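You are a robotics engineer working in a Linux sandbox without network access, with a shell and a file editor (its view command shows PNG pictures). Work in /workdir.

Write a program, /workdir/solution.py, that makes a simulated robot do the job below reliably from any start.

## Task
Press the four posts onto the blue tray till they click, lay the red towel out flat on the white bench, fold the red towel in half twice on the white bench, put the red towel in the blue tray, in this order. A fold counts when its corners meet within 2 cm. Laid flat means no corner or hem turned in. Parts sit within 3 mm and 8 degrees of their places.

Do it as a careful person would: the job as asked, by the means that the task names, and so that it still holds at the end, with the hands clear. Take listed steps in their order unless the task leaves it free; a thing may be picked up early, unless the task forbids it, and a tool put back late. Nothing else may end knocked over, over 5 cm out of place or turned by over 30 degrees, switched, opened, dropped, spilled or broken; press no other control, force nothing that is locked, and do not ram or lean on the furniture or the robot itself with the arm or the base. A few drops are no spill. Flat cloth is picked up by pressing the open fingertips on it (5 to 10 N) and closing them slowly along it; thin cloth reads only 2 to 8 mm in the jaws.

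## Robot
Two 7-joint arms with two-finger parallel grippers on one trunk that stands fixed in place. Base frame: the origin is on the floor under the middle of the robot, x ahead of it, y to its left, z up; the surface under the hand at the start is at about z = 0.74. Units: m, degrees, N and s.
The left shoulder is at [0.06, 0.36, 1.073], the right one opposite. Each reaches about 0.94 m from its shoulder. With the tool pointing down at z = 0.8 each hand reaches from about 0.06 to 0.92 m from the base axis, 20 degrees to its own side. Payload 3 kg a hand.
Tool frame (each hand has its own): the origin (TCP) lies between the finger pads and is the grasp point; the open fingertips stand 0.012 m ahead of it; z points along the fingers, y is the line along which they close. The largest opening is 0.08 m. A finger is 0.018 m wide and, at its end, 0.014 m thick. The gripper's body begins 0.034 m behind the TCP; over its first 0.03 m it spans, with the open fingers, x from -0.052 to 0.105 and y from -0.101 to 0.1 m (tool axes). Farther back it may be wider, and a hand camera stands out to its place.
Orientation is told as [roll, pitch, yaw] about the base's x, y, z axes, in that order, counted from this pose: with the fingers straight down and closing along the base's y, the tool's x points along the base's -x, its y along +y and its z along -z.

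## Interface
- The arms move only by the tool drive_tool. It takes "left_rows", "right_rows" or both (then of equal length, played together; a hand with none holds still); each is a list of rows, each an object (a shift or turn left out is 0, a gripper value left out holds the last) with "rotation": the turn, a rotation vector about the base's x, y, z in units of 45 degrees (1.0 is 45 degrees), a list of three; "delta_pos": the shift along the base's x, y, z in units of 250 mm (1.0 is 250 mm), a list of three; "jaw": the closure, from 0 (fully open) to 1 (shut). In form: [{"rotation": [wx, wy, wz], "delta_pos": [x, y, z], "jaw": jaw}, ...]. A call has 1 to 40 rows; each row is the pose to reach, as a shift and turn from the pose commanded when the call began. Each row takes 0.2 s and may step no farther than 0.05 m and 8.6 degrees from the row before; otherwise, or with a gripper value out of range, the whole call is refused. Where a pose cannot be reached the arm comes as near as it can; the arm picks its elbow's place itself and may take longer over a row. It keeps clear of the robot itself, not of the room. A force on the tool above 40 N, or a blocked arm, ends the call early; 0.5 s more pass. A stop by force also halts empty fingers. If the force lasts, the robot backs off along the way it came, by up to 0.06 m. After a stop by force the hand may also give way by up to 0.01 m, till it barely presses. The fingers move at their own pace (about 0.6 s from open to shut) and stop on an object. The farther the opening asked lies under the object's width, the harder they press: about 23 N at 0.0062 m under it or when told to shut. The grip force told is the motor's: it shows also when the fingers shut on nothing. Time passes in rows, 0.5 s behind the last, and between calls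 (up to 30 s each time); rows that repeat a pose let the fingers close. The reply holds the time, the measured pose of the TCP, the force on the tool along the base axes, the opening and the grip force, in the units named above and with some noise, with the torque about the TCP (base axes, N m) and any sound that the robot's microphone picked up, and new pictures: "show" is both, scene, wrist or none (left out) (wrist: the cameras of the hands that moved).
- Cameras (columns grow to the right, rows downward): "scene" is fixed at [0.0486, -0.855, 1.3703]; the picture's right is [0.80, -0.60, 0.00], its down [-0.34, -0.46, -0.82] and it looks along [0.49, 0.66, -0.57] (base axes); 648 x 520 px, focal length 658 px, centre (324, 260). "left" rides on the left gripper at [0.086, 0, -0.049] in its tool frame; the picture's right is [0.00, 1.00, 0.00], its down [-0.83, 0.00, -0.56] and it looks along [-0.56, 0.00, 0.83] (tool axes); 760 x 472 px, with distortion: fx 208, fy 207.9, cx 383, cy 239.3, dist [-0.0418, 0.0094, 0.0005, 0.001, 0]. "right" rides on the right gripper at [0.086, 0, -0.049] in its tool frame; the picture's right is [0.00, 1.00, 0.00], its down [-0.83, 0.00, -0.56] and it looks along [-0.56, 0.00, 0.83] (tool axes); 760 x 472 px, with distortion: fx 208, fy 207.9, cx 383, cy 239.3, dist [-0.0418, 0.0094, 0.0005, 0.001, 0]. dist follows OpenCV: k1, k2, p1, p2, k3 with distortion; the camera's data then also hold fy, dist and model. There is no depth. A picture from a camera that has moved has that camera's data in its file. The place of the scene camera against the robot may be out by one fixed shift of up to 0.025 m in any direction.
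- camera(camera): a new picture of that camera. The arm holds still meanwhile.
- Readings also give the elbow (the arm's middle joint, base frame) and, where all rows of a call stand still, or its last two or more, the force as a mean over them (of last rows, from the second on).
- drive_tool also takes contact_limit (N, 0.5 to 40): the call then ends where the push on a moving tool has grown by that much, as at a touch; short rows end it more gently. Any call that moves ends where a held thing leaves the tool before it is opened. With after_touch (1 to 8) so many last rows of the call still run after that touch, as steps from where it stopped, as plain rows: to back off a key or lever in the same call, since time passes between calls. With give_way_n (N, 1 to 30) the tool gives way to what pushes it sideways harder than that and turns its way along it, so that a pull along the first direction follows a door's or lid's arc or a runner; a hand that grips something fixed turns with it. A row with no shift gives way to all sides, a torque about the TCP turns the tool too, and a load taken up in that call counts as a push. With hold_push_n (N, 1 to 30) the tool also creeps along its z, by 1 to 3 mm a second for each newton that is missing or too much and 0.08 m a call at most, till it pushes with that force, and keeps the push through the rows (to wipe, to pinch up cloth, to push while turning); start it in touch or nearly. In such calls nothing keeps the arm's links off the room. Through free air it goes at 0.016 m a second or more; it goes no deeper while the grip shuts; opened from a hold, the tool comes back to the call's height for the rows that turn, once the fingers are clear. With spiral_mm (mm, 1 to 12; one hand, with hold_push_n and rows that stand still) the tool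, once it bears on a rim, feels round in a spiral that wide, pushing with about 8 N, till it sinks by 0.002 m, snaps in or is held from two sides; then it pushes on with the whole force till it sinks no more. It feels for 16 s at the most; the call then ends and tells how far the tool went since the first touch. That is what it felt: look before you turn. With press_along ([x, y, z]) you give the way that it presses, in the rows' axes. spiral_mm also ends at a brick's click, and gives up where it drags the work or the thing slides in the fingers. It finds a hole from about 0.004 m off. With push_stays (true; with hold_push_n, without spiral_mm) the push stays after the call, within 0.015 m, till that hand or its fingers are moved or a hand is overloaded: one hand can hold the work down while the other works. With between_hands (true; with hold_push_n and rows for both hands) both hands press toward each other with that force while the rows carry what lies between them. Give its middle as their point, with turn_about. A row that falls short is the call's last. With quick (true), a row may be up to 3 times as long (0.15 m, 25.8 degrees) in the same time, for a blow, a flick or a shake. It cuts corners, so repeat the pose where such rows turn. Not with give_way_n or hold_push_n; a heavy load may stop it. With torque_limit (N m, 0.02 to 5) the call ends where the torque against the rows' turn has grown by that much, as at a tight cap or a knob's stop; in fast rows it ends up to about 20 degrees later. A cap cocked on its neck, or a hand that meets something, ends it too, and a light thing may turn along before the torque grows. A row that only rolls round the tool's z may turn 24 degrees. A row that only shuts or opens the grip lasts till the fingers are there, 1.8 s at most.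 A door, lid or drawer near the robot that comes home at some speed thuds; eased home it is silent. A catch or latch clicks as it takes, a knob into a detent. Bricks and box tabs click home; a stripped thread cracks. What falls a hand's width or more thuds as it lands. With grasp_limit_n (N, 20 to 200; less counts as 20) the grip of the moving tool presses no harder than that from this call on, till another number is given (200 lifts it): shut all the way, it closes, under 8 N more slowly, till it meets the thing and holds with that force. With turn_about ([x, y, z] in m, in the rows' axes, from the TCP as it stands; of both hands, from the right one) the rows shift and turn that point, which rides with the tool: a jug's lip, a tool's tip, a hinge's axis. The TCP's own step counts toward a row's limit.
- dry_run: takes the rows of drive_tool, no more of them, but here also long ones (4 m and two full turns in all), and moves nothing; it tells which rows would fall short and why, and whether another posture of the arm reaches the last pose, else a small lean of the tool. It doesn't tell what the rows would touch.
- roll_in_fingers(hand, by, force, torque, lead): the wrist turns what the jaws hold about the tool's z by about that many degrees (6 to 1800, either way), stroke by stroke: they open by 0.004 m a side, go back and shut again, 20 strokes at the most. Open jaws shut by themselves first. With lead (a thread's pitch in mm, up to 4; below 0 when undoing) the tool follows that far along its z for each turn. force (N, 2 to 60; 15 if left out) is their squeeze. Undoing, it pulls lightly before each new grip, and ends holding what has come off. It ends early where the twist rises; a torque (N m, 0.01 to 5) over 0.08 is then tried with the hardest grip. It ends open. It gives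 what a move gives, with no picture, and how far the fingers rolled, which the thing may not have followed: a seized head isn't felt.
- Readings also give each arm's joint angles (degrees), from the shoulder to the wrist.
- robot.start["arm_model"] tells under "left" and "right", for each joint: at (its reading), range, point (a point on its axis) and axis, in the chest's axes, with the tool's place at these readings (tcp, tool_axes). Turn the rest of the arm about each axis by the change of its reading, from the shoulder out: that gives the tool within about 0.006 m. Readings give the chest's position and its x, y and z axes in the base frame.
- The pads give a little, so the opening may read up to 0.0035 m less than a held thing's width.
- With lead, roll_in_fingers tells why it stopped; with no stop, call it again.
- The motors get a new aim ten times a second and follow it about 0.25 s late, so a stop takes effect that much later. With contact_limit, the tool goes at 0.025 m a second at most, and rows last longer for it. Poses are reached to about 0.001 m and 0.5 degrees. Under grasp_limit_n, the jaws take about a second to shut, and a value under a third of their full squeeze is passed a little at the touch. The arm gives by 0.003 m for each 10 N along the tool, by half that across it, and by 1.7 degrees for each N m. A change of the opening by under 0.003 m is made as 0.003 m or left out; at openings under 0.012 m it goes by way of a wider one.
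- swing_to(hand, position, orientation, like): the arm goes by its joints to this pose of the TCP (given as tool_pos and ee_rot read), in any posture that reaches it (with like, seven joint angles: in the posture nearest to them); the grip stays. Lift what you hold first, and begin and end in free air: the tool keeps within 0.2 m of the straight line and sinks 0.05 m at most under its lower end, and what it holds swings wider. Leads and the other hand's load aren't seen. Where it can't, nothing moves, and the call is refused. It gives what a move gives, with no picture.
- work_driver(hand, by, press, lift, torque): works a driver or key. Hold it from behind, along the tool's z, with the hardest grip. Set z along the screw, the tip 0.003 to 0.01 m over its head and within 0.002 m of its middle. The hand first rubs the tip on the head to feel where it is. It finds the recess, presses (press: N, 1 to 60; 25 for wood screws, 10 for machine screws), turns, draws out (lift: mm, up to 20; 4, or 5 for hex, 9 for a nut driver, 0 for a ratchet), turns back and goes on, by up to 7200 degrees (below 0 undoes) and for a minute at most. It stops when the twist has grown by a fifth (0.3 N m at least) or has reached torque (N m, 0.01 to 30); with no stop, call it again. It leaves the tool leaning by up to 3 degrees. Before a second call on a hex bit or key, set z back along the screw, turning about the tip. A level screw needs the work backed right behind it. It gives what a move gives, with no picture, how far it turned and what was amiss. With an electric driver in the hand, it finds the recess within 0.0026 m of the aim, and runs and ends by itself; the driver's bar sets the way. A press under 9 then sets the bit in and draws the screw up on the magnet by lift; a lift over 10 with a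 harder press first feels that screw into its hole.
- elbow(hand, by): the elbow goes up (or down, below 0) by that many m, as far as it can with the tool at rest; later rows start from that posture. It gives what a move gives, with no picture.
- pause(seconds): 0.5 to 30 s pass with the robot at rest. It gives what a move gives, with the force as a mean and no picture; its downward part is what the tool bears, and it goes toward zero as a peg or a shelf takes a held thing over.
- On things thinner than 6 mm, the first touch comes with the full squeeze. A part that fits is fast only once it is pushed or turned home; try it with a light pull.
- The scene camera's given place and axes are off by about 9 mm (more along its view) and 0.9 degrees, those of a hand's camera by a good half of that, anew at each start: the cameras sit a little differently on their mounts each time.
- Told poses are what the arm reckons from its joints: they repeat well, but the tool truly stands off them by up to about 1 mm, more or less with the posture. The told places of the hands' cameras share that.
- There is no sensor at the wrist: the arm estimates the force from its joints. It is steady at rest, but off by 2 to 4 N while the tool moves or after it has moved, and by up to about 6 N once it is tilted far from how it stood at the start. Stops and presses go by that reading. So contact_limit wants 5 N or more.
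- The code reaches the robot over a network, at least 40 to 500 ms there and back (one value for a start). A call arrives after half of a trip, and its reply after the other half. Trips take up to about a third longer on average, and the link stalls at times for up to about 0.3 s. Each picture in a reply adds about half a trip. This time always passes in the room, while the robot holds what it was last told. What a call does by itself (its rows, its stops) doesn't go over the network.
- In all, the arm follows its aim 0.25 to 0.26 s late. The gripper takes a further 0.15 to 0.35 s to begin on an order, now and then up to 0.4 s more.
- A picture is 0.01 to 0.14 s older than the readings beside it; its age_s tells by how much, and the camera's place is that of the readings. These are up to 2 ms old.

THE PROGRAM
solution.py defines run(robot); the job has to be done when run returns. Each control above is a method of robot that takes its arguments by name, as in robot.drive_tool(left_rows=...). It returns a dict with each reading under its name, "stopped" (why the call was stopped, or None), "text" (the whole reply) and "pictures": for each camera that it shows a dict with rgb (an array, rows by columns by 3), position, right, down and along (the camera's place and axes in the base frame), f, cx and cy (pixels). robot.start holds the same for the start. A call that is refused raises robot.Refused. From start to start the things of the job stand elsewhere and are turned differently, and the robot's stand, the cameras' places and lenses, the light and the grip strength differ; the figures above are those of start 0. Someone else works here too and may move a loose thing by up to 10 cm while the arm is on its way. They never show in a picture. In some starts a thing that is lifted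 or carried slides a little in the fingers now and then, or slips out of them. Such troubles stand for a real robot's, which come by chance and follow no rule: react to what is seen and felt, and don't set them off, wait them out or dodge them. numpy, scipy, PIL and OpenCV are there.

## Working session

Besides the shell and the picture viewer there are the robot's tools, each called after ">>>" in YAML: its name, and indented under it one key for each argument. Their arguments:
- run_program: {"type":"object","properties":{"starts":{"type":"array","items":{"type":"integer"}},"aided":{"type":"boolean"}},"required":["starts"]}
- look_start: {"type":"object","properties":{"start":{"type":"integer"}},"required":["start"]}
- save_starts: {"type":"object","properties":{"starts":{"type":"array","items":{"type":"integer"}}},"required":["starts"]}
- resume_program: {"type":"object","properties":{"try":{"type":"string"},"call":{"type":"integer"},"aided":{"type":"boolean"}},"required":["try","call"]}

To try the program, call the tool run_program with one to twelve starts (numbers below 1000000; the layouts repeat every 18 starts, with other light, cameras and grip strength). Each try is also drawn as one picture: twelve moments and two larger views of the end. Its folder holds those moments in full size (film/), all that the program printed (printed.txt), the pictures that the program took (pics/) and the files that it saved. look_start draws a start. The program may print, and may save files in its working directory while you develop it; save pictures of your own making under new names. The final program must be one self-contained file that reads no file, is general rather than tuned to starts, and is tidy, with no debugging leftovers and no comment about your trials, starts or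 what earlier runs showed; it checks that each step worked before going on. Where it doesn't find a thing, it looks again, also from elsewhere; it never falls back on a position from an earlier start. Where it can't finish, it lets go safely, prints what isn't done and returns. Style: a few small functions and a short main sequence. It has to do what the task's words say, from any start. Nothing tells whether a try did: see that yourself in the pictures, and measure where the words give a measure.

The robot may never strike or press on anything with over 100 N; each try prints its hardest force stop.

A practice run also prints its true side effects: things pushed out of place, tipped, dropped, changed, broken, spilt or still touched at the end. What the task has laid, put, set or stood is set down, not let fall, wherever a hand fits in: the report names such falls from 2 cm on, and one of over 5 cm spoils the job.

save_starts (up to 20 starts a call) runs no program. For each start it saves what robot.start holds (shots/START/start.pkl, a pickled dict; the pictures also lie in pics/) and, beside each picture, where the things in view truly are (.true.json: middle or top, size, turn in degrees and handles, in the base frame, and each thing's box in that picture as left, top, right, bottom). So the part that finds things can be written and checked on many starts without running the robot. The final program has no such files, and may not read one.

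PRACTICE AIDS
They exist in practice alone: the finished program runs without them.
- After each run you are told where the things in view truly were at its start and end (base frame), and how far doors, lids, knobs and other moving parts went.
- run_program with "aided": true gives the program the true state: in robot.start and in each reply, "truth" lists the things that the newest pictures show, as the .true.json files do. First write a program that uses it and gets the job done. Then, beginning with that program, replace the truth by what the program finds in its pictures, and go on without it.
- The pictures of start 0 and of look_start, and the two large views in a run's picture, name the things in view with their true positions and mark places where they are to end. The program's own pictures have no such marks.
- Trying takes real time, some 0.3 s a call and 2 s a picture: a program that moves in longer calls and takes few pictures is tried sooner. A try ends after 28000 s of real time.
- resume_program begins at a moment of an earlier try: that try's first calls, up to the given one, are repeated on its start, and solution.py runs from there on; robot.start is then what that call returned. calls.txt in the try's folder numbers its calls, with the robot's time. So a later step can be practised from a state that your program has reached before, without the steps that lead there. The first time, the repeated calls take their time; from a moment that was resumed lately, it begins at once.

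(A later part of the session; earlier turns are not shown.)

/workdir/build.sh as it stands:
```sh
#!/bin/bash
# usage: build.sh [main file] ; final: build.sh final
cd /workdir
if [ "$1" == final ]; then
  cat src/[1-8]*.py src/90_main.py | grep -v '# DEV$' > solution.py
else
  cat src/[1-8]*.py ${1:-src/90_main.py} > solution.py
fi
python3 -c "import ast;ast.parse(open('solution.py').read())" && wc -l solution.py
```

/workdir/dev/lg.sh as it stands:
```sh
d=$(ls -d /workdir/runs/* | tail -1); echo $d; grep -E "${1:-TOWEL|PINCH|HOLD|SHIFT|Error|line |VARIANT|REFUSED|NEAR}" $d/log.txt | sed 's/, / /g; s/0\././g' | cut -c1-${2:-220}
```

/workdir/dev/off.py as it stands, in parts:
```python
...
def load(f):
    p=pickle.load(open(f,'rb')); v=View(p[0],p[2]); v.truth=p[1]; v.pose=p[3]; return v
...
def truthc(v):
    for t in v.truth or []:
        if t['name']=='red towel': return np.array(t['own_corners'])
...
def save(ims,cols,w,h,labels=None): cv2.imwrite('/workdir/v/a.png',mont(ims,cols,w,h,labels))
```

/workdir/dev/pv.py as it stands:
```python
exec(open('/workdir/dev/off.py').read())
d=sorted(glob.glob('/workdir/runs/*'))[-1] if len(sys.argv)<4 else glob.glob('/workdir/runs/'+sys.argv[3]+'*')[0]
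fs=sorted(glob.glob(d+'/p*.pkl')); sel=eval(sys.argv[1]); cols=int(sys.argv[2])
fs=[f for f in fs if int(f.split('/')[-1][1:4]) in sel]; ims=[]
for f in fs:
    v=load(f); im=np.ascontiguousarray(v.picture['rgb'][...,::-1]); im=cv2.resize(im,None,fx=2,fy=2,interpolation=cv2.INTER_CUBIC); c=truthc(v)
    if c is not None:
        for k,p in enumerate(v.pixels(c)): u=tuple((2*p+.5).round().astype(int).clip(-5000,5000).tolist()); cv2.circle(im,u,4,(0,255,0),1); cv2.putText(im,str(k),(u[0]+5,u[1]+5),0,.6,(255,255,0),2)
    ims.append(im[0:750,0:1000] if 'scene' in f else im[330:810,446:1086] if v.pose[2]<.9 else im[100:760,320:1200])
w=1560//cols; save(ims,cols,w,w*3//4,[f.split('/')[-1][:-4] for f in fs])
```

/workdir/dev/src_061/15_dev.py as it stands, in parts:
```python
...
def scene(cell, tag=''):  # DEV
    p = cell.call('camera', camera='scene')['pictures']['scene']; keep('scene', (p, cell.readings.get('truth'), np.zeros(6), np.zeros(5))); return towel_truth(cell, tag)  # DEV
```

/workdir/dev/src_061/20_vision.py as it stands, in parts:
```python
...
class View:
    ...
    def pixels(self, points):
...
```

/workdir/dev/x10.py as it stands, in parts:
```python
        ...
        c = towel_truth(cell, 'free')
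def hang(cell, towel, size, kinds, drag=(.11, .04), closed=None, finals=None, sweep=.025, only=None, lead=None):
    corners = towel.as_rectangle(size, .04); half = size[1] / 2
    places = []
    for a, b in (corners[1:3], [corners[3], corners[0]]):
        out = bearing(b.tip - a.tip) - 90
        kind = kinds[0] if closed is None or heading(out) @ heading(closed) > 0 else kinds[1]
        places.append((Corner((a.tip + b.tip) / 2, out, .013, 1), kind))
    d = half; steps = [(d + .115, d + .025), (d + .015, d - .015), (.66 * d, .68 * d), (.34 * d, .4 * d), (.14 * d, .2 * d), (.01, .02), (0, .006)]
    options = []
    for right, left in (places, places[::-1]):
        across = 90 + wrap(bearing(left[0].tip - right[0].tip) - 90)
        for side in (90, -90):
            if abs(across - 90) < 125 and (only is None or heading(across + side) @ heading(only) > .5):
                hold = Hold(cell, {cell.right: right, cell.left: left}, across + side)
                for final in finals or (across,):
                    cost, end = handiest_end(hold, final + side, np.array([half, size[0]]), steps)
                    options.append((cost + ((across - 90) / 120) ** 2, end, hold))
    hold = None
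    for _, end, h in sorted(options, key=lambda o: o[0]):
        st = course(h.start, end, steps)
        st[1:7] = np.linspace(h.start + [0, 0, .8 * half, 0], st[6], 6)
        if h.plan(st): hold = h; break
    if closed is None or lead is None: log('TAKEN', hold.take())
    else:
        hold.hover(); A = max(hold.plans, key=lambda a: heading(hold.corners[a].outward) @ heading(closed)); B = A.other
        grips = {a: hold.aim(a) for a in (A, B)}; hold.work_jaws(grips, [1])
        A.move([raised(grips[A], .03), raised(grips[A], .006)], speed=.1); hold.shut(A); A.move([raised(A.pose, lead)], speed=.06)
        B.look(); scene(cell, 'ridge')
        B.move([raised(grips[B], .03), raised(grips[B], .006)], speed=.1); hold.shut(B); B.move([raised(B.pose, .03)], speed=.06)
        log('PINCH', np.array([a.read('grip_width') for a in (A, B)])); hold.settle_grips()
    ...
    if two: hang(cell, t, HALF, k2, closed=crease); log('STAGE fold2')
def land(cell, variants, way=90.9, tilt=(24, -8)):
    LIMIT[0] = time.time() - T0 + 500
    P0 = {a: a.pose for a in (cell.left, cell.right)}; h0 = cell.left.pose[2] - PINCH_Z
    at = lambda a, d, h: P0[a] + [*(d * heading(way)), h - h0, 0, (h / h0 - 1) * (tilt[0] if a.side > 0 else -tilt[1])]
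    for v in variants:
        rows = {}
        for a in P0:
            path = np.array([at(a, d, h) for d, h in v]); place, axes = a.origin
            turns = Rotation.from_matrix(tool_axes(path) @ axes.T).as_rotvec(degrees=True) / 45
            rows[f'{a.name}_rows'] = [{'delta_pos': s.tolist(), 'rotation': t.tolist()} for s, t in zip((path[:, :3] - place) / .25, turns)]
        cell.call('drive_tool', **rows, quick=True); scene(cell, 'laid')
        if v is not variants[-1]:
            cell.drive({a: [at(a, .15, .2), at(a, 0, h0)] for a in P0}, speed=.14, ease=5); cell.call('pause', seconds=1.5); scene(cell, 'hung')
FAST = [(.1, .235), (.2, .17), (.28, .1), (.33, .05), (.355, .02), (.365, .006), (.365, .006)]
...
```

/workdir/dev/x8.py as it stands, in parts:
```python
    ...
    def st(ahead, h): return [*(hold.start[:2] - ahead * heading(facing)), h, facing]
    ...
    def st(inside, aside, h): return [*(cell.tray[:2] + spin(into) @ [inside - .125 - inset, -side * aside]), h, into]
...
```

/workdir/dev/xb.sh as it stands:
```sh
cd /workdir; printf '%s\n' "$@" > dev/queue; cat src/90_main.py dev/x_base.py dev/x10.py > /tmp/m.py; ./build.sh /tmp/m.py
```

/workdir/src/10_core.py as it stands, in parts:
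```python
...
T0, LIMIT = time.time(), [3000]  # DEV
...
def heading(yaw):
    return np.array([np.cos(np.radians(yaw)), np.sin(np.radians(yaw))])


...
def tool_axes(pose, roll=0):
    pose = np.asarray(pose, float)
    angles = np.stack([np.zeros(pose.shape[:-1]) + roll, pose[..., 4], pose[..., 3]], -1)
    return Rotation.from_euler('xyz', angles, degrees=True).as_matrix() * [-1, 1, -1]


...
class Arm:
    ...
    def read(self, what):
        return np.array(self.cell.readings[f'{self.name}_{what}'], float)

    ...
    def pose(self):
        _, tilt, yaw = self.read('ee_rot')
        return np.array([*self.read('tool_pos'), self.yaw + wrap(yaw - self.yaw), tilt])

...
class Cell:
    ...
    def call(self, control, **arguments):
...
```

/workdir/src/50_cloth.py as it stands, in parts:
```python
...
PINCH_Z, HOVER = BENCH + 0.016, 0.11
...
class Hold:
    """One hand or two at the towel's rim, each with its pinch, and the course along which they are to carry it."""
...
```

View /workdir/v/a.png

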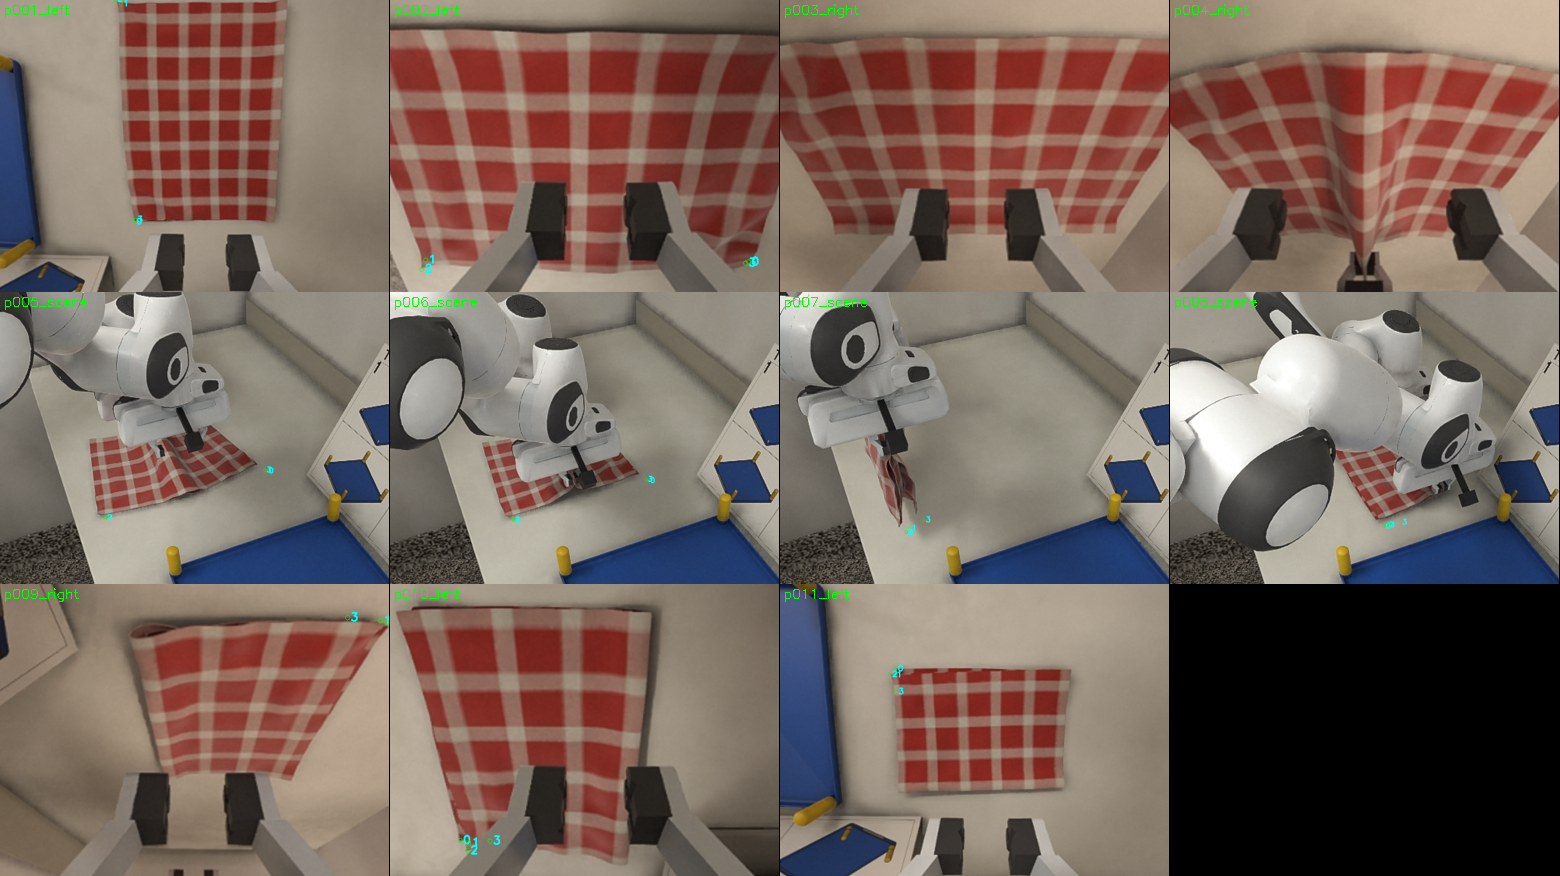

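```bash
cd /workdir && cat >> dev/x10.py <<'EOF'
F2 = [(.1, .16), (.175, .119), (.23, .07), (.265, .035), (.28, .02), (.29, .006), (.29, .006)]
B2 = [(.045, .18), (.09, .165), (.135, .15), (.18, .125), (.22, .095), (.255, .06), (.285, .03), (.31, .008), (.31, .008)]
L2 = [(.1, .165), (.2, .13), (.27, .08), (.3, .04), (.31, .008), (.31, .008)]
EOF
tail -14 runs/069_start1/calls.txt; grep ' t ' runs/069_start1/log.txt | tail -12 | cut -c1-150
```

```text
196 403.0 s drive_tool
197 404.7 s drive_tool
198 404.8 s camera
199 409.5 s drive_tool
200 409.6 s camera
201 411.2 s pause
202 413.1 s drive_tool
203 413.2 s camera
204 416.4 s drive_tool
205 416.5 s camera
206 416.7 s camera
207 419.6 s swing_to
208 422.2 s swing_to
209 422.4 s camera
  93   t 396.0 left [0.5644, 0.3132, 0.792, -88.9, 12.0] F [-0.3, 1.7, -1.4] w 0.004 37.0 q [9.0, 25.0, -3.0, 133.0, -25.0, 27.0, -60.0]
 111   t 399.0 right [0.5654, 0.0873, 0.7625, 90.5, -0.4] F [-1.3, -0.6, -0.4] w 0.0605 0.0 q [29.0, 49.0, 13.0, 95.0, -16.0, 38.0, -40.0]
 135   t 403.0 right [0.5675, 0.0885, 0.759, 90.5, -0.7] F [0.9, -1.2, 8.8] w 0.0054 23.1 q [29.0, 49.0, 13.0, 95.0, -16.0, 37.0, -40.0]
 146   t 404.7 right [0.5655, 0.0876, 0.7835, 90.5, -0.4] F [-0.2, -0.7, 0.3] w 0.004 37.2 q [29.0, 46.0, 14.0, 96.0, -15.0, 40.0, -40.0]
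 182   t 409.5 left [0.4318, 0.2325, 0.9557, -88.5, 12.0] F [0.3, -0.3, -1.7] w 0.004 37.2 q [15.0, -14.0, 7.0, 152.0, -12.0, 47.0, -57.0]
 182   t 409.5 right [0.4337, 0.0097, 0.9562, 90.6, 0.2] F [-0.7, -0.1, -0.7] w 0.004 37.6 q [23.0, 6.0, 22.0, 130.0, -3.0, 45.0, -44.0]
 205   t 413.1 left [0.7215, 0.2356, 0.7632, -88.5, 11.9] F [-0.3, -2.4, 1.7] w 0.004 37.3 q [10.0, 49.0, 3.0, 92.0, -20.0, 43.0, -61.0]
 205   t 413.1 right [0.7229, 0.0113, 0.7633, 90.4, -10.4] F [-0.9, -0.1, 2.0] w 0.004 37.5 q [15.0, 62.0, 18.0, 72.0, -8.0, 44.0, -61.0]
 222   t 416.4 left [0.7219, 0.2125, 0.8727, -88.6, 12.1] F [0.3, -0.3, 0.4] w 0.0198 0.1 q [11.0, 38.0, 5.0, 93.0, -18.0, 54.0, -62.0]
 222   t 416.4 right [0.7225, -0.0081, 0.8724, 90.6, -10.4] F [-1.1, -0.5, 0.4] w 0.0202 0.0 q [12.0, 49.0, 20.0, 80.0, -7.0, 49.0, -62.0]
 228   t 419.6 right [0.4204, -0.2771, 1.0497, -0.3, 14.9] F [-0.6, 0.3, -0.2] w 0.0202 0.0 q [2.0, -21.0, 8.0, 142.0, 6.0, 74.0, 8.0]
 231   t 422.2 left [0.7128, 0.123, 0.9575, 0.2, 25.0] F [0.6, -1.2, -3.5] w 0.0198 0.0 q [21.0, 54.0, -7.0, 50.0, 12.0, 101.0, 16.0]
```

```bash
cd /workdir && sed -i 's/def land(cell, variants, way=90.9, tilt=(24, -8)):/def land(cell, variants, way=90.9, tilt=(24, -8), up=(.15, .2)):/; s/\[at(a, .15, .2), at(a, 0, h0)\]/[at(a, *up), at(a, 0, h0)]/' dev/x10.py && bash dev/xb.sh "land, dict(variants=[B2, L2, F2, B2[:]], way=.5, tilt=(0,-10), up=(.2,.16))"
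```

```text
1793 solution.py
```

>>> resume_program:
  try: "069_start1"
  call: 201
  aided: true

```text
start 1: the program ran to its end; ended at 441 s after 17 calls; force stops 0; side effects: drying towel is still touched; picture: runs/070_start1/film.png
truly, at the start (base frame, m): blue tray middle [0.63, -0.227, 0.755], turned 88.0 degrees; yellow post middle [0.491, 0.0, 0.75], turned -133.0 degrees; yellow post middle [0.749, 0.073, 0.75], turned 139.0 degrees; yellow post middle [0.622, 0.064, 0.75], turned -41.0 degrees; yellow post middle [0.4, -0.058, 0.75], turned 81.0 degrees; red towel middle [0.621, 0.287, 0.761], its own corners [[0.538, 0.173, 0.741], [0.605, 0.211, 0.742], [0.756, 0.262, 0.741], [0.588, 0.446, 0.741]], 24% lying open; white bench top [0.693, 0.17, 0.74], turned 90.0 degrees; towel tray top [0.63, -0.227, 0.745], turned 88.0 degrees; leaflet middle [0.914, -0.182, 0.873], turned -89.0 degrees
truly, at the end (base frame, m): blue tray middle [0.631, -0.226, 0.755], turned 88.0 degrees; yellow post middle [0.782, -0.344, 0.784], turned -139.0 degrees; yellow post middle [0.474, -0.336, 0.784], turned 48.0 degrees; yellow post middle [0.48, -0.108, 0.784], turned 119.0 degrees; yellow post middle [0.788, -0.116, 0.784], turned 138.0 degrees; red towel middle [0.684, 0.122, 0.747], its own corners [[0.6, -0.003, 0.742], [0.606, -0.006, 0.743], [0.602, -0.007, 0.747], [0.629, 0.0, 0.741]], 23% lying open; white bench top [0.693, 0.17, 0.74], turned 90.0 degrees; towel tray top [0.631, -0.226, 0.745], turned 88.0 degrees; leaflet middle [0.914, -0.182, 0.873], turned -89.0 degrees
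```

```bash
cd /workdir; bash dev/lg.sh 'TOWEL|HOLD|PINCH|TAKEN|STAGE|Error|File|RECT|NEAR|stopp|Refus' 200; python3 - <<'EOF'
exec(open('/workdir/dev/off.py').read())
d=sorted(glob.glob('/workdir/runs/*'))[-1]; ims=[]
for f in sorted(glob.glob(d+'/p*.pkl'))[:6]:
    v=load(f); c=truthc(v); u=v.pixels(c).mean(0).astype(int); im=v.picture['rgb'][...,::-1]
    ims.append(cv2.resize(np.ascontiguousarray(im[u[1]-110:u[1]+25,u[0]-70:u[0]+80]),None,fx=4,fy=4,interpolation=cv2.INTER_CUBIC))
save(ims,3,520,468)
EOF
```

```text
/workdir/runs/070_start1
 188 TOWEL laid [[.597 .003 .742] [.601 -.002 .744] [.597 -.006 .747] [.637 .002 .741]] .23 .785 {'01': 6 '02': 9 '03': 40 '12': 6 '13': 36 '23': 41}
 229 TOWEL hung [[.412 .001 .789] [.416 -.003 .799] [.409 -.007 .8] [.439 .005 .804]] .06 .973 {'01': 6 '02': 9 '03': 27 '12': 8 '13': 24 '23': 32}
 246 TOWEL laid [[.61 .004 .744] [.623 -.001 .744] [.617 -.003 .75] [.672 .005 .741]] .21 .787 {'01': 14 '02': 10 '03': 62 '12': 6 '13': 49 '23': 56}
 279 TOWEL hung [[.415 .0 .789] [.419 -.004 .801] [.411 -.007 .799] [.437 .009 .805]] .06 .974 {'01': 6 '02': 8 '03': 24 '12': 9 '13': 22 '23': 31}
 298 TOWEL laid [[.579 -.003 .741] [.59 -.006 .743] [.584 -.008 .748] [.61 -.001 .741]] .22 .784 {'01': 11 '02': 7 '03': 31 '12': 6 '13': 21 '23': 27}
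 333 TOWEL hung [[.418 -.001 .788] [.423 -.004 .799] [.414 -.006 .797] [.431 .009 .801]] .06 .972 {'01': 6 '02': 6 '03': 16 '12': 9 '13': 15 '23': 23}
 349 TOWEL laid [[.6 -.003 .742] [.606 -.006 .743] [.602 -.007 .747] [.629 .0 .741]] .23 .785 {'01': 7 '02': 4 '03': 29 '12': 4 '13': 24 '23': 28}
```

View /workdir/v/a.png

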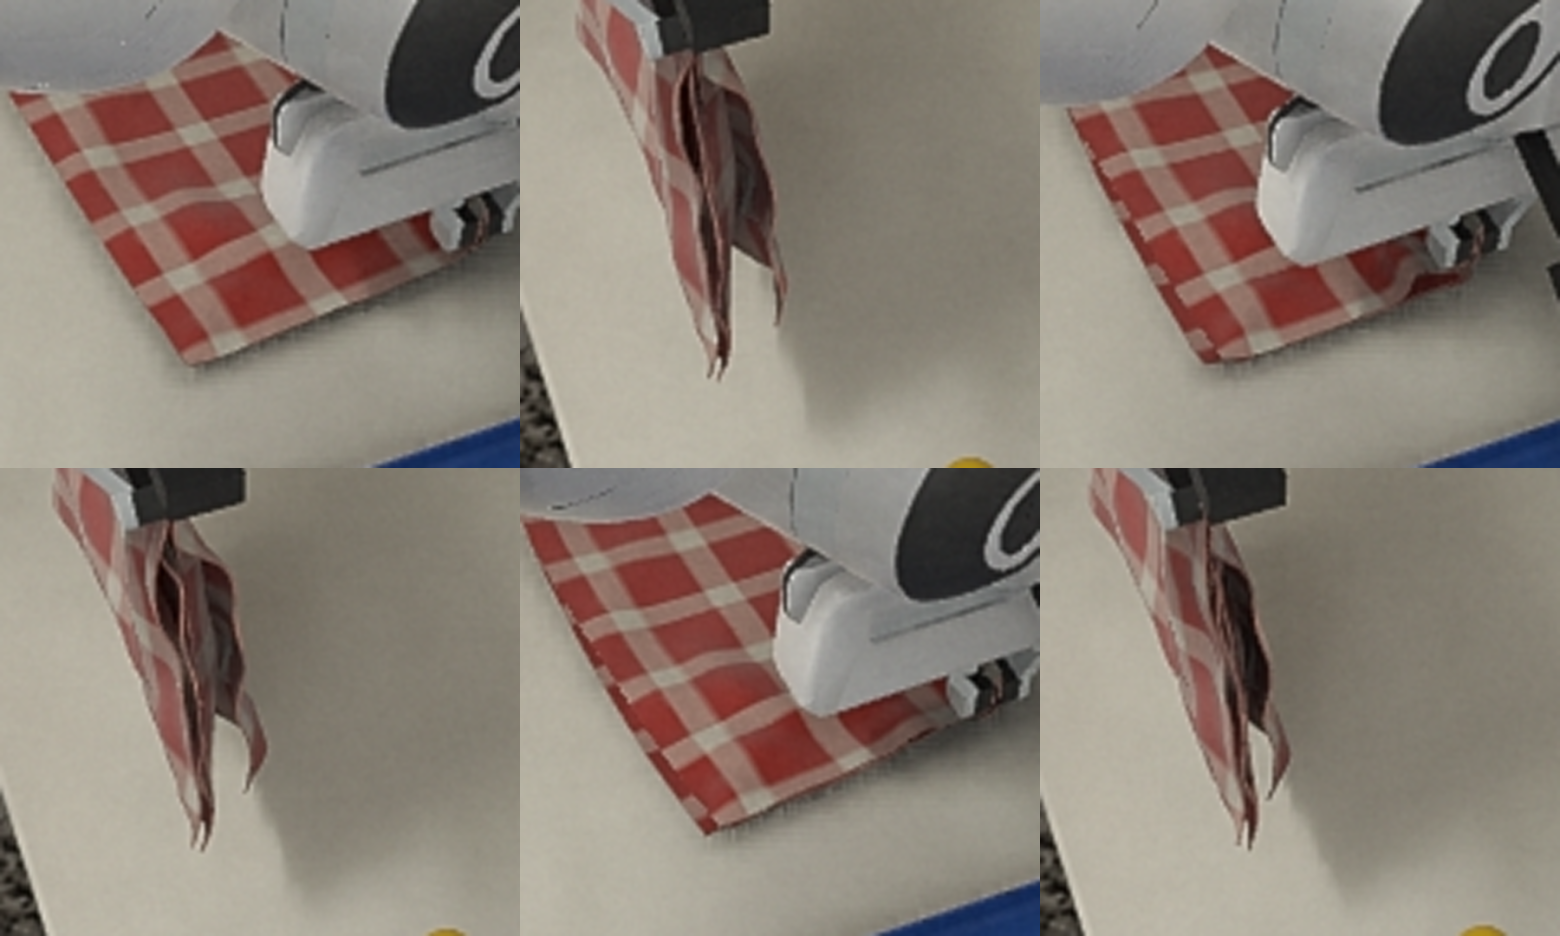

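```bash
cd /workdir && cat >> dev/x10.py <<'EOF'
B3 = [(.045, .17), (.08, .14), (.11, .13), (.14, .125), (.17, .12), (.2, .11), (.225, .095), (.25, .075), (.275, .05), (.295, .025), (.31, .008), (.31, .008)]
B4 = [(.045, .17), (.08, .14), (.1, .12), (.12, .1), (.15, .09), (.18, .08), (.21, .07), (.24, .06), (.27, .045), (.295, .025), (.31, .008), (.31, .008)]
B5 = [(.045, .17), (.08, .14), (.11, .12), (.13, .1), (.15, .08), (.17, .09), (.19, .11), (.21, .12), (.23, .1), (.25, .075), (.275, .05), (.295, .025), (.31, .008), (.31, .008)]
B6 = [(.045, .17), (.08, .14), (.11, .11), (.14, .07), (.17, .03), (.19, .015), (.19, .015), (.19, .015), (.31, .015), (.31, .015), (.32, .008), (.32, .008)]
EOF
bash dev/xb.sh "land, dict(variants=[B3, B4, B5, B6], way=.5, tilt=(0,-10), up=(.2,.16))"
```

```text
1797 solution.py
```

>>> resume_program:
  try: "069_start1"
  call: 201
  aided: true

```text
start 1: the program ran to its end; ended at 445 s after 17 calls; force stops 0; side effects: drying towel is still touched; picture: runs/071_start1/film.png
truly, at the start (base frame, m): blue tray middle [0.63, -0.227, 0.755], turned 88.0 degrees; yellow post middle [0.491, 0.0, 0.75], turned -133.0 degrees; yellow post middle [0.749, 0.073, 0.75], turned 139.0 degrees; yellow post middle [0.622, 0.064, 0.75], turned -41.0 degrees; yellow post middle [0.4, -0.058, 0.75], turned 81.0 degrees; red towel middle [0.621, 0.287, 0.761], its own corners [[0.538, 0.173, 0.741], [0.605, 0.211, 0.742], [0.756, 0.262, 0.741], [0.588, 0.446, 0.741]], 24% lying open; white bench top [0.693, 0.17, 0.74], turned 90.0 degrees; towel tray top [0.63, -0.227, 0.745], turned 88.0 degrees; leaflet middle [0.914, -0.182, 0.873], turned -89.0 degrees
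truly, at the end (base frame, m): blue tray middle [0.631, -0.226, 0.755], turned 88.0 degrees; yellow post middle [0.782, -0.344, 0.784], turned -139.0 degrees; yellow post middle [0.474, -0.336, 0.784], turned 48.0 degrees; yellow post middle [0.48, -0.108, 0.784], turned 119.0 degrees; yellow post middle [0.788, -0.116, 0.784], turned 138.0 degrees; red towel middle [0.696, 0.122, 0.748], its own corners [[0.608, -0.001, 0.742], [0.619, -0.006, 0.743], [0.614, -0.008, 0.748], [0.653, 0.004, 0.741]], 23% lying open; white bench top [0.693, 0.17, 0.74], turned 90.0 degrees; towel tray top [0.631, -0.226, 0.745], turned 88.0 degrees; leaflet middle [0.916, -0.183, 0.873], turned -90.0 degrees
```

```bash
cd /workdir; bash dev/lg.sh 'TOWEL|HOLD|PINCH|TAKEN|STAGE|Error|File|RECT|NEAR|stopp|Refus' 200
```

```text
/workdir/runs/071_start1
  31 TOWEL laid [[.597 .0 .742] [.605 -.005 .743] [.6 -.008 .749] [.628 -.004 .741]] .23 .785 {'01': 9 '02': 9 '03': 31 '12': 6 '13': 23 '23': 28}
  77 TOWEL hung [[.416 .002 .787] [.421 -.004 .798] [.413 -.008 .799] [.44 .004 .801]] .06 .973 {'01': 8 '02': 10 '03': 24 '12': 9 '13': 21 '23': 30}
 100 TOWEL laid [[.6 -.002 .742] [.61 -.006 .743] [.603 -.008 .748] [.646 .001 .749]] .23 .786 {'01': 11 '02': 7 '03': 46 '12': 7 '13': 37 '23': 44}
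 163 TOWEL hung [[.415 .001 .788] [.42 -.004 .798] [.41 -.007 .799] [.443 .007 .803]] .06 .973 {'01': 7 '02': 9 '03': 29 '12': 10 '13': 25 '23': 36}
 195 TOWEL laid [[.597 -.001 .742] [.606 -.006 .743] [.601 -.008 .749] [.631 .0 .741]] .23 .785 {'01': 10 '02': 8 '03': 34 '12': 5 '13': 26 '23': 31}
 252 TOWEL hung [[.416 .0 .789] [.42 -.005 .799] [.411 -.008 .8] [.442 .004 .803]] .06 .974 {'01': 6 '02': 9 '03': 26 '12': 9 '13': 24 '23': 33}
 288 TOWEL laid [[.608 -.001 .742] [.619 -.006 .743] [.614 -.008 .748] [.653 .004 .741]] .23 .786 {'01': 12 '02': 9 '03': 45 '12': 5 '13': 35 '23': 41}
```

```bash
cd /workdir && cat >> dev/x10.py <<'EOF'
def rolled(cell, legs, way=.5):
    LIMIT[0] = time.time() - T0 + 500
    P0 = {a: a.pose for a in (cell.left, cell.right)}; h0 = cell.left.pose[2] - PINCH_Z
    for tag, v in legs:
        rows = {}
        for a in P0:
            place, axes = a.pose[:3], tool_axes(a.pose, a.read('ee_rot')[0]); r = []
            for d, h, roll in v:
                R = Rotation.from_rotvec(np.r_[heading(way + 90), 0] * roll, degrees=True).as_matrix() @ tool_axes(P0[a])
                r.append({'delta_pos': ((P0[a][:3] + [*(d * heading(way)), h - h0] - place) / .25).tolist(), 'rotation': (Rotation.from_matrix(R @ axes.T).as_rotvec(degrees=True) / 45).tolist()})
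            rows[f'{a.name}_rows'] = r
        cell.call('drive_tool', **rows, quick=True); scene(cell, tag)
def ramp(*w, n=4):
    return [tuple(p) for a, b in zip(w, w[1:]) for p in np.linspace(a, b, n + 1)[1:]] + [w[-1]] * 3
LAY = lambda x, s, r: [(x + s * d, h, s * r * k) for d, h, k in [(.05, .17, 1), (.1, .135, 1), (.145, .1, 1), (.18, .07, 1), (.21, .045, .8), (.235, .025, .55), (.25, .012, .4), (.25, .012, .4)]]
R1 = [('hung', ramp((0, .204, 0), (-.02, .19, 50), n=6)), ('laid', LAY(-.02, 1, 50)),
      ('hung', ramp((.23, .012, 20), (.2, .15, 0), (.3, .2, 0), n=5)), ('laid', LAY(.3, -1, 0)),
      ('hung', ramp((.05, .012, 0), (.1, .15, 0), (.32, .19, -55), n=6)), ('laid', LAY(.32, -1, 55))]
EOF
bash dev/xb.sh "rolled, dict(legs=R1)"
```

```text
1815 solution.py
```

>>> resume_program:
  try: "069_start1"
  call: 201
  aided: true

```text
start 1: the program ran to its end; ended at 416 s after 5 calls; force stops 0; side effects: drying towel is still touched; picture: runs/072_start1/film.png
truly, at the start (base frame, m): blue tray middle [0.63, -0.227, 0.755], turned 88.0 degrees; yellow post middle [0.491, 0.0, 0.75], turned -133.0 degrees; yellow post middle [0.749, 0.073, 0.75], turned 139.0 degrees; yellow post middle [0.622, 0.064, 0.75], turned -41.0 degrees; yellow post middle [0.4, -0.058, 0.75], turned 81.0 degrees; red towel middle [0.621, 0.287, 0.761], its own corners [[0.538, 0.173, 0.741], [0.605, 0.211, 0.742], [0.756, 0.262, 0.741], [0.588, 0.446, 0.741]], 24% lying open; white bench top [0.693, 0.17, 0.74], turned 90.0 degrees; towel tray top [0.63, -0.227, 0.745], turned 88.0 degrees; leaflet middle [0.914, -0.182, 0.873], turned -89.0 degrees
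truly, at the end (base frame, m): blue tray middle [0.631, -0.226, 0.755], turned 88.0 degrees; yellow post middle [0.782, -0.344, 0.784], turned -139.0 degrees; yellow post middle [0.474, -0.336, 0.784], turned 48.0 degrees; yellow post middle [0.48, -0.108, 0.784], turned 119.0 degrees; yellow post middle [0.788, -0.116, 0.784], turned 138.0 degrees; red towel middle [0.552, 0.121, 0.773], its own corners [[0.476, 0.0, 0.744], [0.489, -0.003, 0.745], [0.486, -0.007, 0.751], [0.528, 0.0, 0.742]], 18% lying open; white bench top [0.693, 0.17, 0.74], turned 90.0 degrees; towel tray top [0.631, -0.226, 0.745], turned 88.0 degrees; leaflet middle [0.914, -0.182, 0.873], turned -89.0 degrees
FAILED
```

```bash
cd /workdir; bash dev/lg.sh 'TOWEL|HOLD|PINCH|TAKEN|STAGE|Error|File|RECT|NEAR|stopp|Refus| t ' 200; python3 dev/pv.py 'range(1,7)' 3
```

```text
/workdir/runs/072_start1
  19   t 413.7 left [.4114 .2328 .9466 -98.0 8.6] F [-.2 -3.1 -.2] w .004 37.0 q [14.0 13.0 4.0 123.0 2.0 95.0 -76.0]
  19   t 413.7 right [.4131 .0097 .9469 9.4 -.1] F [-.3 -.5 1.1] w .004 37.3 q [16.0 29.0 23.0 103.0 18.0 91.0 -57.0]
  21 TOWEL hung [[.378 .001 .786] [.383 -.002 .799] [.378 -.007 .801] [.404 .008 .792]] .09 .957 {'01': 6 '02': 8 '03': 27 '12': 7 '13': 23 '23': 30}
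  32   t 415.5 left [.5917 .2331 .8264 -98.1 8.2] F [.1 -1.1 -1.0] w .004 37.0 q [2.0 54.0 16.0 76.0 -11.0 104.0 -73.0]
  32   t 415.5 right [.5872 .0104 .8324 9.8 -.1] F [-.2 -.4 1.1] w .004 37.2 q [23.0 8.0 16.0 27.0 1.0 118.0 -58.0]
  34 TOWEL laid [[.476 .0 .744] [.489 -.003 .745] [.486 -.007 .751] [.528 .0 .742]] .18 .842 {'01': 13 '02': 12 '03': 52 '12': 5 '13': 39 '23': 43}
  File "solution.py" line 1655 in run
  File "solution.py" line 1662 in experiment
  File "solution.py" line 1809 in rolled
  File "solution.py" line 295 in call
Refused: row 1 steps farther than a row can; nothing moved
```

View /workdir/v/a.png

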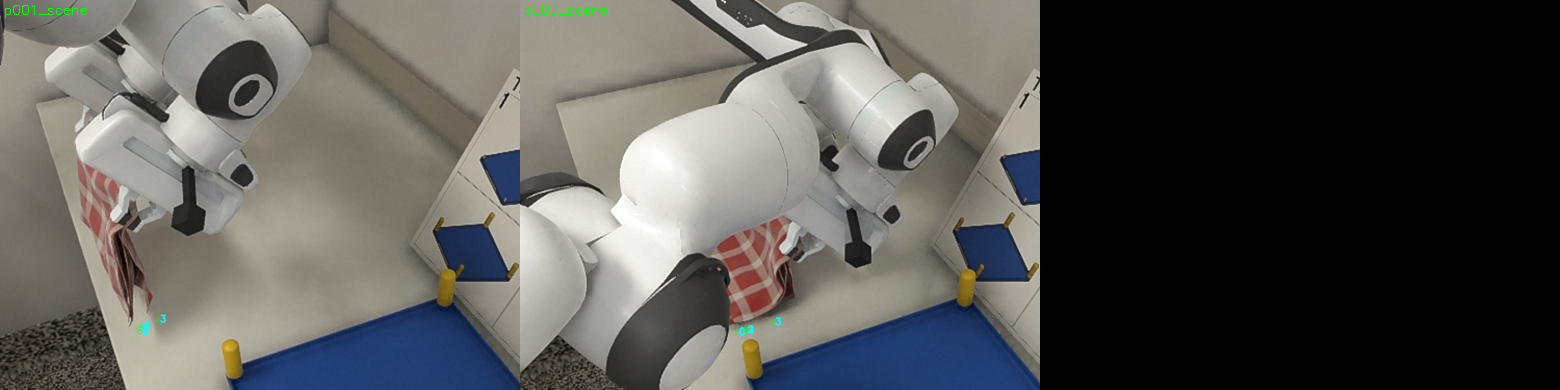

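```bash
cd /workdir && cat >> dev/x10.py <<'EOF'
R2 = [('a', [(.03, .18, 0), (.06, .155, 0)]), ('b', [(.08, .14, 0)]), ('c', [(.1, .125, 0)]), ('d', [(.12, .11, 0)]), ('e', [(.15, .09, 0)]), ('f', [(.18, .07, 0)]), ('g', [(.21, .05, 0), (.25, .045, 0)]),
      ('hung', ramp((.25, .045, 0), (.25, .15, 0), (.3, .2, 0), n=4)), ('laid', LAY(.3, -1, 0))]
EOF
bash dev/xb.sh "rolled, dict(legs=R2)"
```

```text
1817 solution.py
```

>>> resume_program:
  try: "069_start1"
  call: 201
  aided: true

```text
start 1: the program ran to its end; ended at 427 s after 18 calls; force stops 0; side effects: drying towel is still touched; picture: runs/073_start1/film.png
truly, at the start (base frame, m): blue tray middle [0.63, -0.227, 0.755], turned 88.0 degrees; yellow post middle [0.491, 0.0, 0.75], turned -133.0 degrees; yellow post middle [0.749, 0.073, 0.75], turned 139.0 degrees; yellow post middle [0.622, 0.064, 0.75], turned -41.0 degrees; yellow post middle [0.4, -0.058, 0.75], turned 81.0 degrees; red towel middle [0.621, 0.287, 0.761], its own corners [[0.538, 0.173, 0.741], [0.605, 0.211, 0.742], [0.756, 0.262, 0.741], [0.588, 0.446, 0.741]], 24% lying open; white bench top [0.693, 0.17, 0.74], turned 90.0 degrees; towel tray top [0.63, -0.227, 0.745], turned 88.0 degrees; leaflet middle [0.914, -0.182, 0.873], turned -89.0 degrees
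truly, at the end (base frame, m): blue tray middle [0.631, -0.226, 0.755], turned 88.0 degrees; yellow post middle [0.782, -0.344, 0.784], turned -139.0 degrees; yellow post middle [0.474, -0.336, 0.784], turned 48.0 degrees; yellow post middle [0.48, -0.108, 0.784], turned 119.0 degrees; yellow post middle [0.788, -0.116, 0.784], turned 138.0 degrees; red towel middle [0.542, 0.121, 0.747], its own corners [[0.632, -0.001, 0.741], [0.613, -0.005, 0.742], [0.611, -0.008, 0.741], [0.629, 0.002, 0.743]], 23% lying open; white bench top [0.693, 0.17, 0.74], turned 90.0 degrees; towel tray top [0.631, -0.226, 0.745], turned 88.0 degrees
```

```bash
cd /workdir; bash dev/lg.sh 'TOWEL|HOLD|PINCH|TAKEN|STAGE|Error|File|RECT|NEAR|stopp|Refus' 200; cat > dev/pz.py <<'EOF'
exec(open('/workdir/dev/off.py').read())
d=sorted(glob.glob('/workdir/runs/*'))[-1]; ims=[]
for f in sorted(glob.glob(d+'/p*scene.pkl'))[:8]:
    v=load(f); c=truthc(v); u=v.pixels(c).mean(0).astype(int); im=v.picture['rgb'][...,::-1]
    ims.append(cv2.resize(np.ascontiguousarray(im[u[1]-100:u[1]+15,u[0]-45:u[0]+65]),None,fx=4,fy=4,interpolation=cv2.INTER_CUBIC))
save(ims,4,390,408)
EOF
python3 dev/pz.py
```

```text
/workdir/runs/073_start1
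   9 TOWEL a [[.471 .004 .744] [.477 -.001 .755] [.468 -.007 .756] [.498 .005 .758]] .06 .929 {'01': 8 '02': 11 '03': 27 '12': 11 '13': 22 '23': 32}
  14 TOWEL b [[.489 .003 .741] [.491 -.001 .743] [.483 -.006 .741] [.512 .009 .745]] .08 .913 {'01': 4 '02': 11 '03': 24 '12': 9 '13': 23 '23': 33}
  19 TOWEL c [[.489 .004 .741] [.489 -.002 .743] [.479 -.006 .744] [.53 .01 .742]] .11 .899 {'01': 6 '02': 14 '03': 41 '12': 11 '13': 43 '23': 53}
  26 TOWEL d [[.49 .004 .741] [.49 -.001 .743] [.48 -.005 .746] [.535 .008 .741]] .13 .884 {'01': 5 '02': 13 '03': 45 '12': 11 '13': 46 '23': 57}
  34 TOWEL e [[.491 .004 .741] [.492 -.001 .742] [.482 -.005 .748] [.531 .008 .741]] .16 .865 {'01': 5 '02': 13 '03': 40 '12': 11 '13': 40 '23': 51}
  42 TOWEL f [[.499 .002 .741] [.499 -.003 .742] [.49 -.006 .748] [.536 .006 .741]] .19 .844 {'01': 5 '02': 12 '03': 37 '12': 9 '13': 38 '23': 48}
  50 TOWEL g [[.553 .001 .742] [.554 -.004 .744] [.549 -.007 .749] [.584 -.001 .742]] .21 .819 {'01': 5 '02': 9 '03': 31 '12': 6 '13': 30 '23': 36}
  68 TOWEL hung [[.711 .005 .79] [.717 .0 .8] [.71 -.005 .801] [.744 .006 .802]] .07 .974 {'01': 8 '02': 10 '03': 33 '12': 9 '13': 28 '23': 36}
  82 TOWEL laid [[.632 -.001 .741] [.613 -.005 .742] [.611 -.008 .741] [.629 .002 .743]] .23 .786 {'01': 19 '02': 22 '03': 4 '12': 4 '13': 17 '23': 21}
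```

View /workdir/v/a.png

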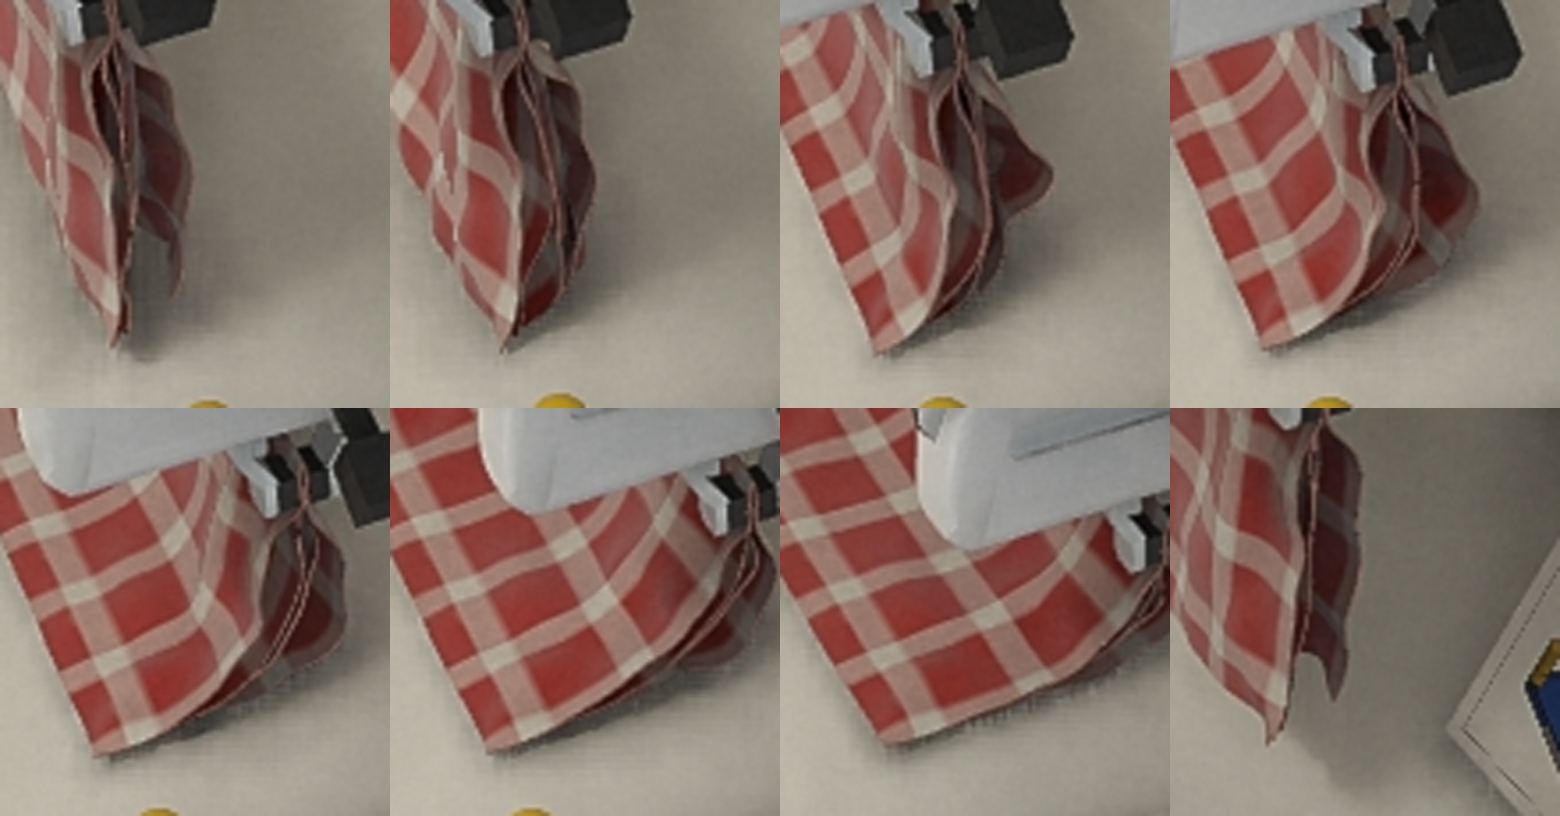

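```bash
cd /workdir && python3 - <<'EOF'
s=open('dev/x10.py').read()
s=s.replace("        st[1:7] = np.linspace(h.start + [0, 0, .8 * half, 0], st[6], 6)\n",
"""        fwd = lambda d, z: h.start + [*(d * heading(h.start[3])), z, 0]
        st[1:7] = [fwd(.45 * half, .4 * half), fwd(.8 * half, .6 * half), *np.linspace(fwd(.8 * half, half + .02), st[6], 4)]
""")
s=s.replace("hold = Hold(cell, {cell.right: right, cell.left: left}, across + side)\n                for final in finals","hold = Hold(cell, {a: (c._replace(tip=c.tip - shift * heading(across + side)), p) for a, (c, p) in ((cell.right, right), (cell.left, left))}, across + side)\n                for final in finals")
s=s.replace("only=None, lead=None):","only=None, lead=None, shift=0):")
s=s.replace("d = half; steps = [(d + .115, d + .025), (d + .015, d - .015), (.66 * d, .68 * d), (.34 * d, .4 * d), (.14 * d, .2 * d), (.01, .02), (0, .006)]",
"d = half; steps = [(d + .115, d + .025), (d + .015, d - .015), (.66 * d, .68 * d), (.34 * d, .4 * d), (.14 * d, .2 * d), (.01, .02), (0, .006)] if d > .2 else [(.28, .195), (.21, .165), (.15, .13), (.105, .095), (.065, .06), (.03, .03), (0, .008)]")
open('dev/x10.py','w').write(s)
EOF
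bash dev/xb.sh "h2, dict(k2=(PB(.07), PB(.06,.012)), lead=.04, only=0, shift=.003)"
```

```text
1818 solution.py
```

>>> resume_program:
  try: "068_start1"
  call: 180
  aided: true

```text
start 1: the program ran to its end; ended at 422 s after 29 calls; force stops 0; side effects: none; picture: runs/074_start1/film.png
truly, at the start (base frame, m): blue tray middle [0.63, -0.227, 0.755], turned 88.0 degrees; yellow post middle [0.491, 0.0, 0.75], turned -133.0 degrees; yellow post middle [0.749, 0.073, 0.75], turned 139.0 degrees; yellow post middle [0.622, 0.064, 0.75], turned -41.0 degrees; yellow post middle [0.4, -0.058, 0.75], turned 81.0 degrees; red towel middle [0.621, 0.287, 0.761], its own corners [[0.538, 0.173, 0.741], [0.605, 0.211, 0.742], [0.756, 0.262, 0.741], [0.588, 0.446, 0.741]], 24% lying open; white bench top [0.693, 0.17, 0.74], turned 90.0 degrees; towel tray top [0.63, -0.227, 0.745], turned 88.0 degrees; leaflet middle [0.914, -0.182, 0.873], turned -89.0 degrees
truly, at the end (base frame, m): blue tray middle [0.631, -0.226, 0.755], turned 88.0 degrees; yellow post middle [0.782, -0.344, 0.784], turned -139.0 degrees; yellow post middle [0.474, -0.336, 0.784], turned 48.0 degrees; yellow post middle [0.48, -0.108, 0.784], turned 119.0 degrees; yellow post middle [0.788, -0.116, 0.784], turned 138.0 degrees; red towel middle [0.65, 0.128, 0.744], its own corners [[0.552, 0.014, 0.745], [0.557, 0.007, 0.745], [0.565, -0.002, 0.751], [0.584, 0.008, 0.741]], 27% lying open; white bench top [0.693, 0.17, 0.74], turned 90.0 degrees; towel tray top [0.631, -0.226, 0.745], turned 88.0 degrees; leaflet middle [0.914, -0.182, 0.873], turned -89.0 degrees
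```

```bash
cd /workdir; bash dev/lg.sh 'TOWEL|HOLD|PINCH|TAKEN|STAGE|Error|File|RECT|NEAR|stopp|Refus' 200; python3 dev/pv.py 'range(4,12)' 4
```

```text
/workdir/runs/074_start1
  24 TOWEL  [[.746 .078 .741] [.39 .075 .742] [.388 .069 .748] [.741 .08 .743]] .5 .755 {'03': 5 '12': 6}
  35 TOWEL seen [[.746 .078 .741] [.39 .075 .742] [.388 .069 .748] [.741 .08 .743]] .5 .755 {'03': 5 '12': 6}
  35 RECT [.2536 .3499 .2499 .353] 1.0142 [.002 .0 .0 .0]
  35 HOLD ['right' 'left'] [.5617 .1984 .0 .4204] [.7075 .1236 .008 .4204] [.148 1.0168]
  88 TOWEL ridge [[.74 .114 .741] [.393 .104 .743] [.39 .1 .748] [.735 .117 .743]] .44 .804 {'03': 6 '12': 5}
 125 PINCH [.0036 .0036]
 127 TOWEL taken [[.718 .099 .741] [.415 .09 .742] [.419 .084 .747] [.707 .1 .744]] .4 .805 {'03': 11 '12': 7}
 161 TOWEL hung [[.435 .013 .774] [.431 .009 .784] [.424 -.003 .791] [.44 .012 .792]] .06 .966 {'01': 6 '02': 19 '03': 5 '12': 14 '13': 9 '23': 22}
 182 TOWEL laid [[.553 .013 .744] [.559 .007 .744] [.563 -.002 .748] [.585 .008 .741]] .24 .783 {'01': 8 '02': 18 '03': 32 '12': 10 '13': 26 '23': 24}
 202 TOWEL seen [[.552 .014 .745] [.557 .007 .745] [.565 -.002 .751] [.584 .008 .741]] .27 .77 {'01': 9 '02': 21 '03': 33 '12': 12 '13': 27 '23': 21}
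 202 STAGE fold2
```

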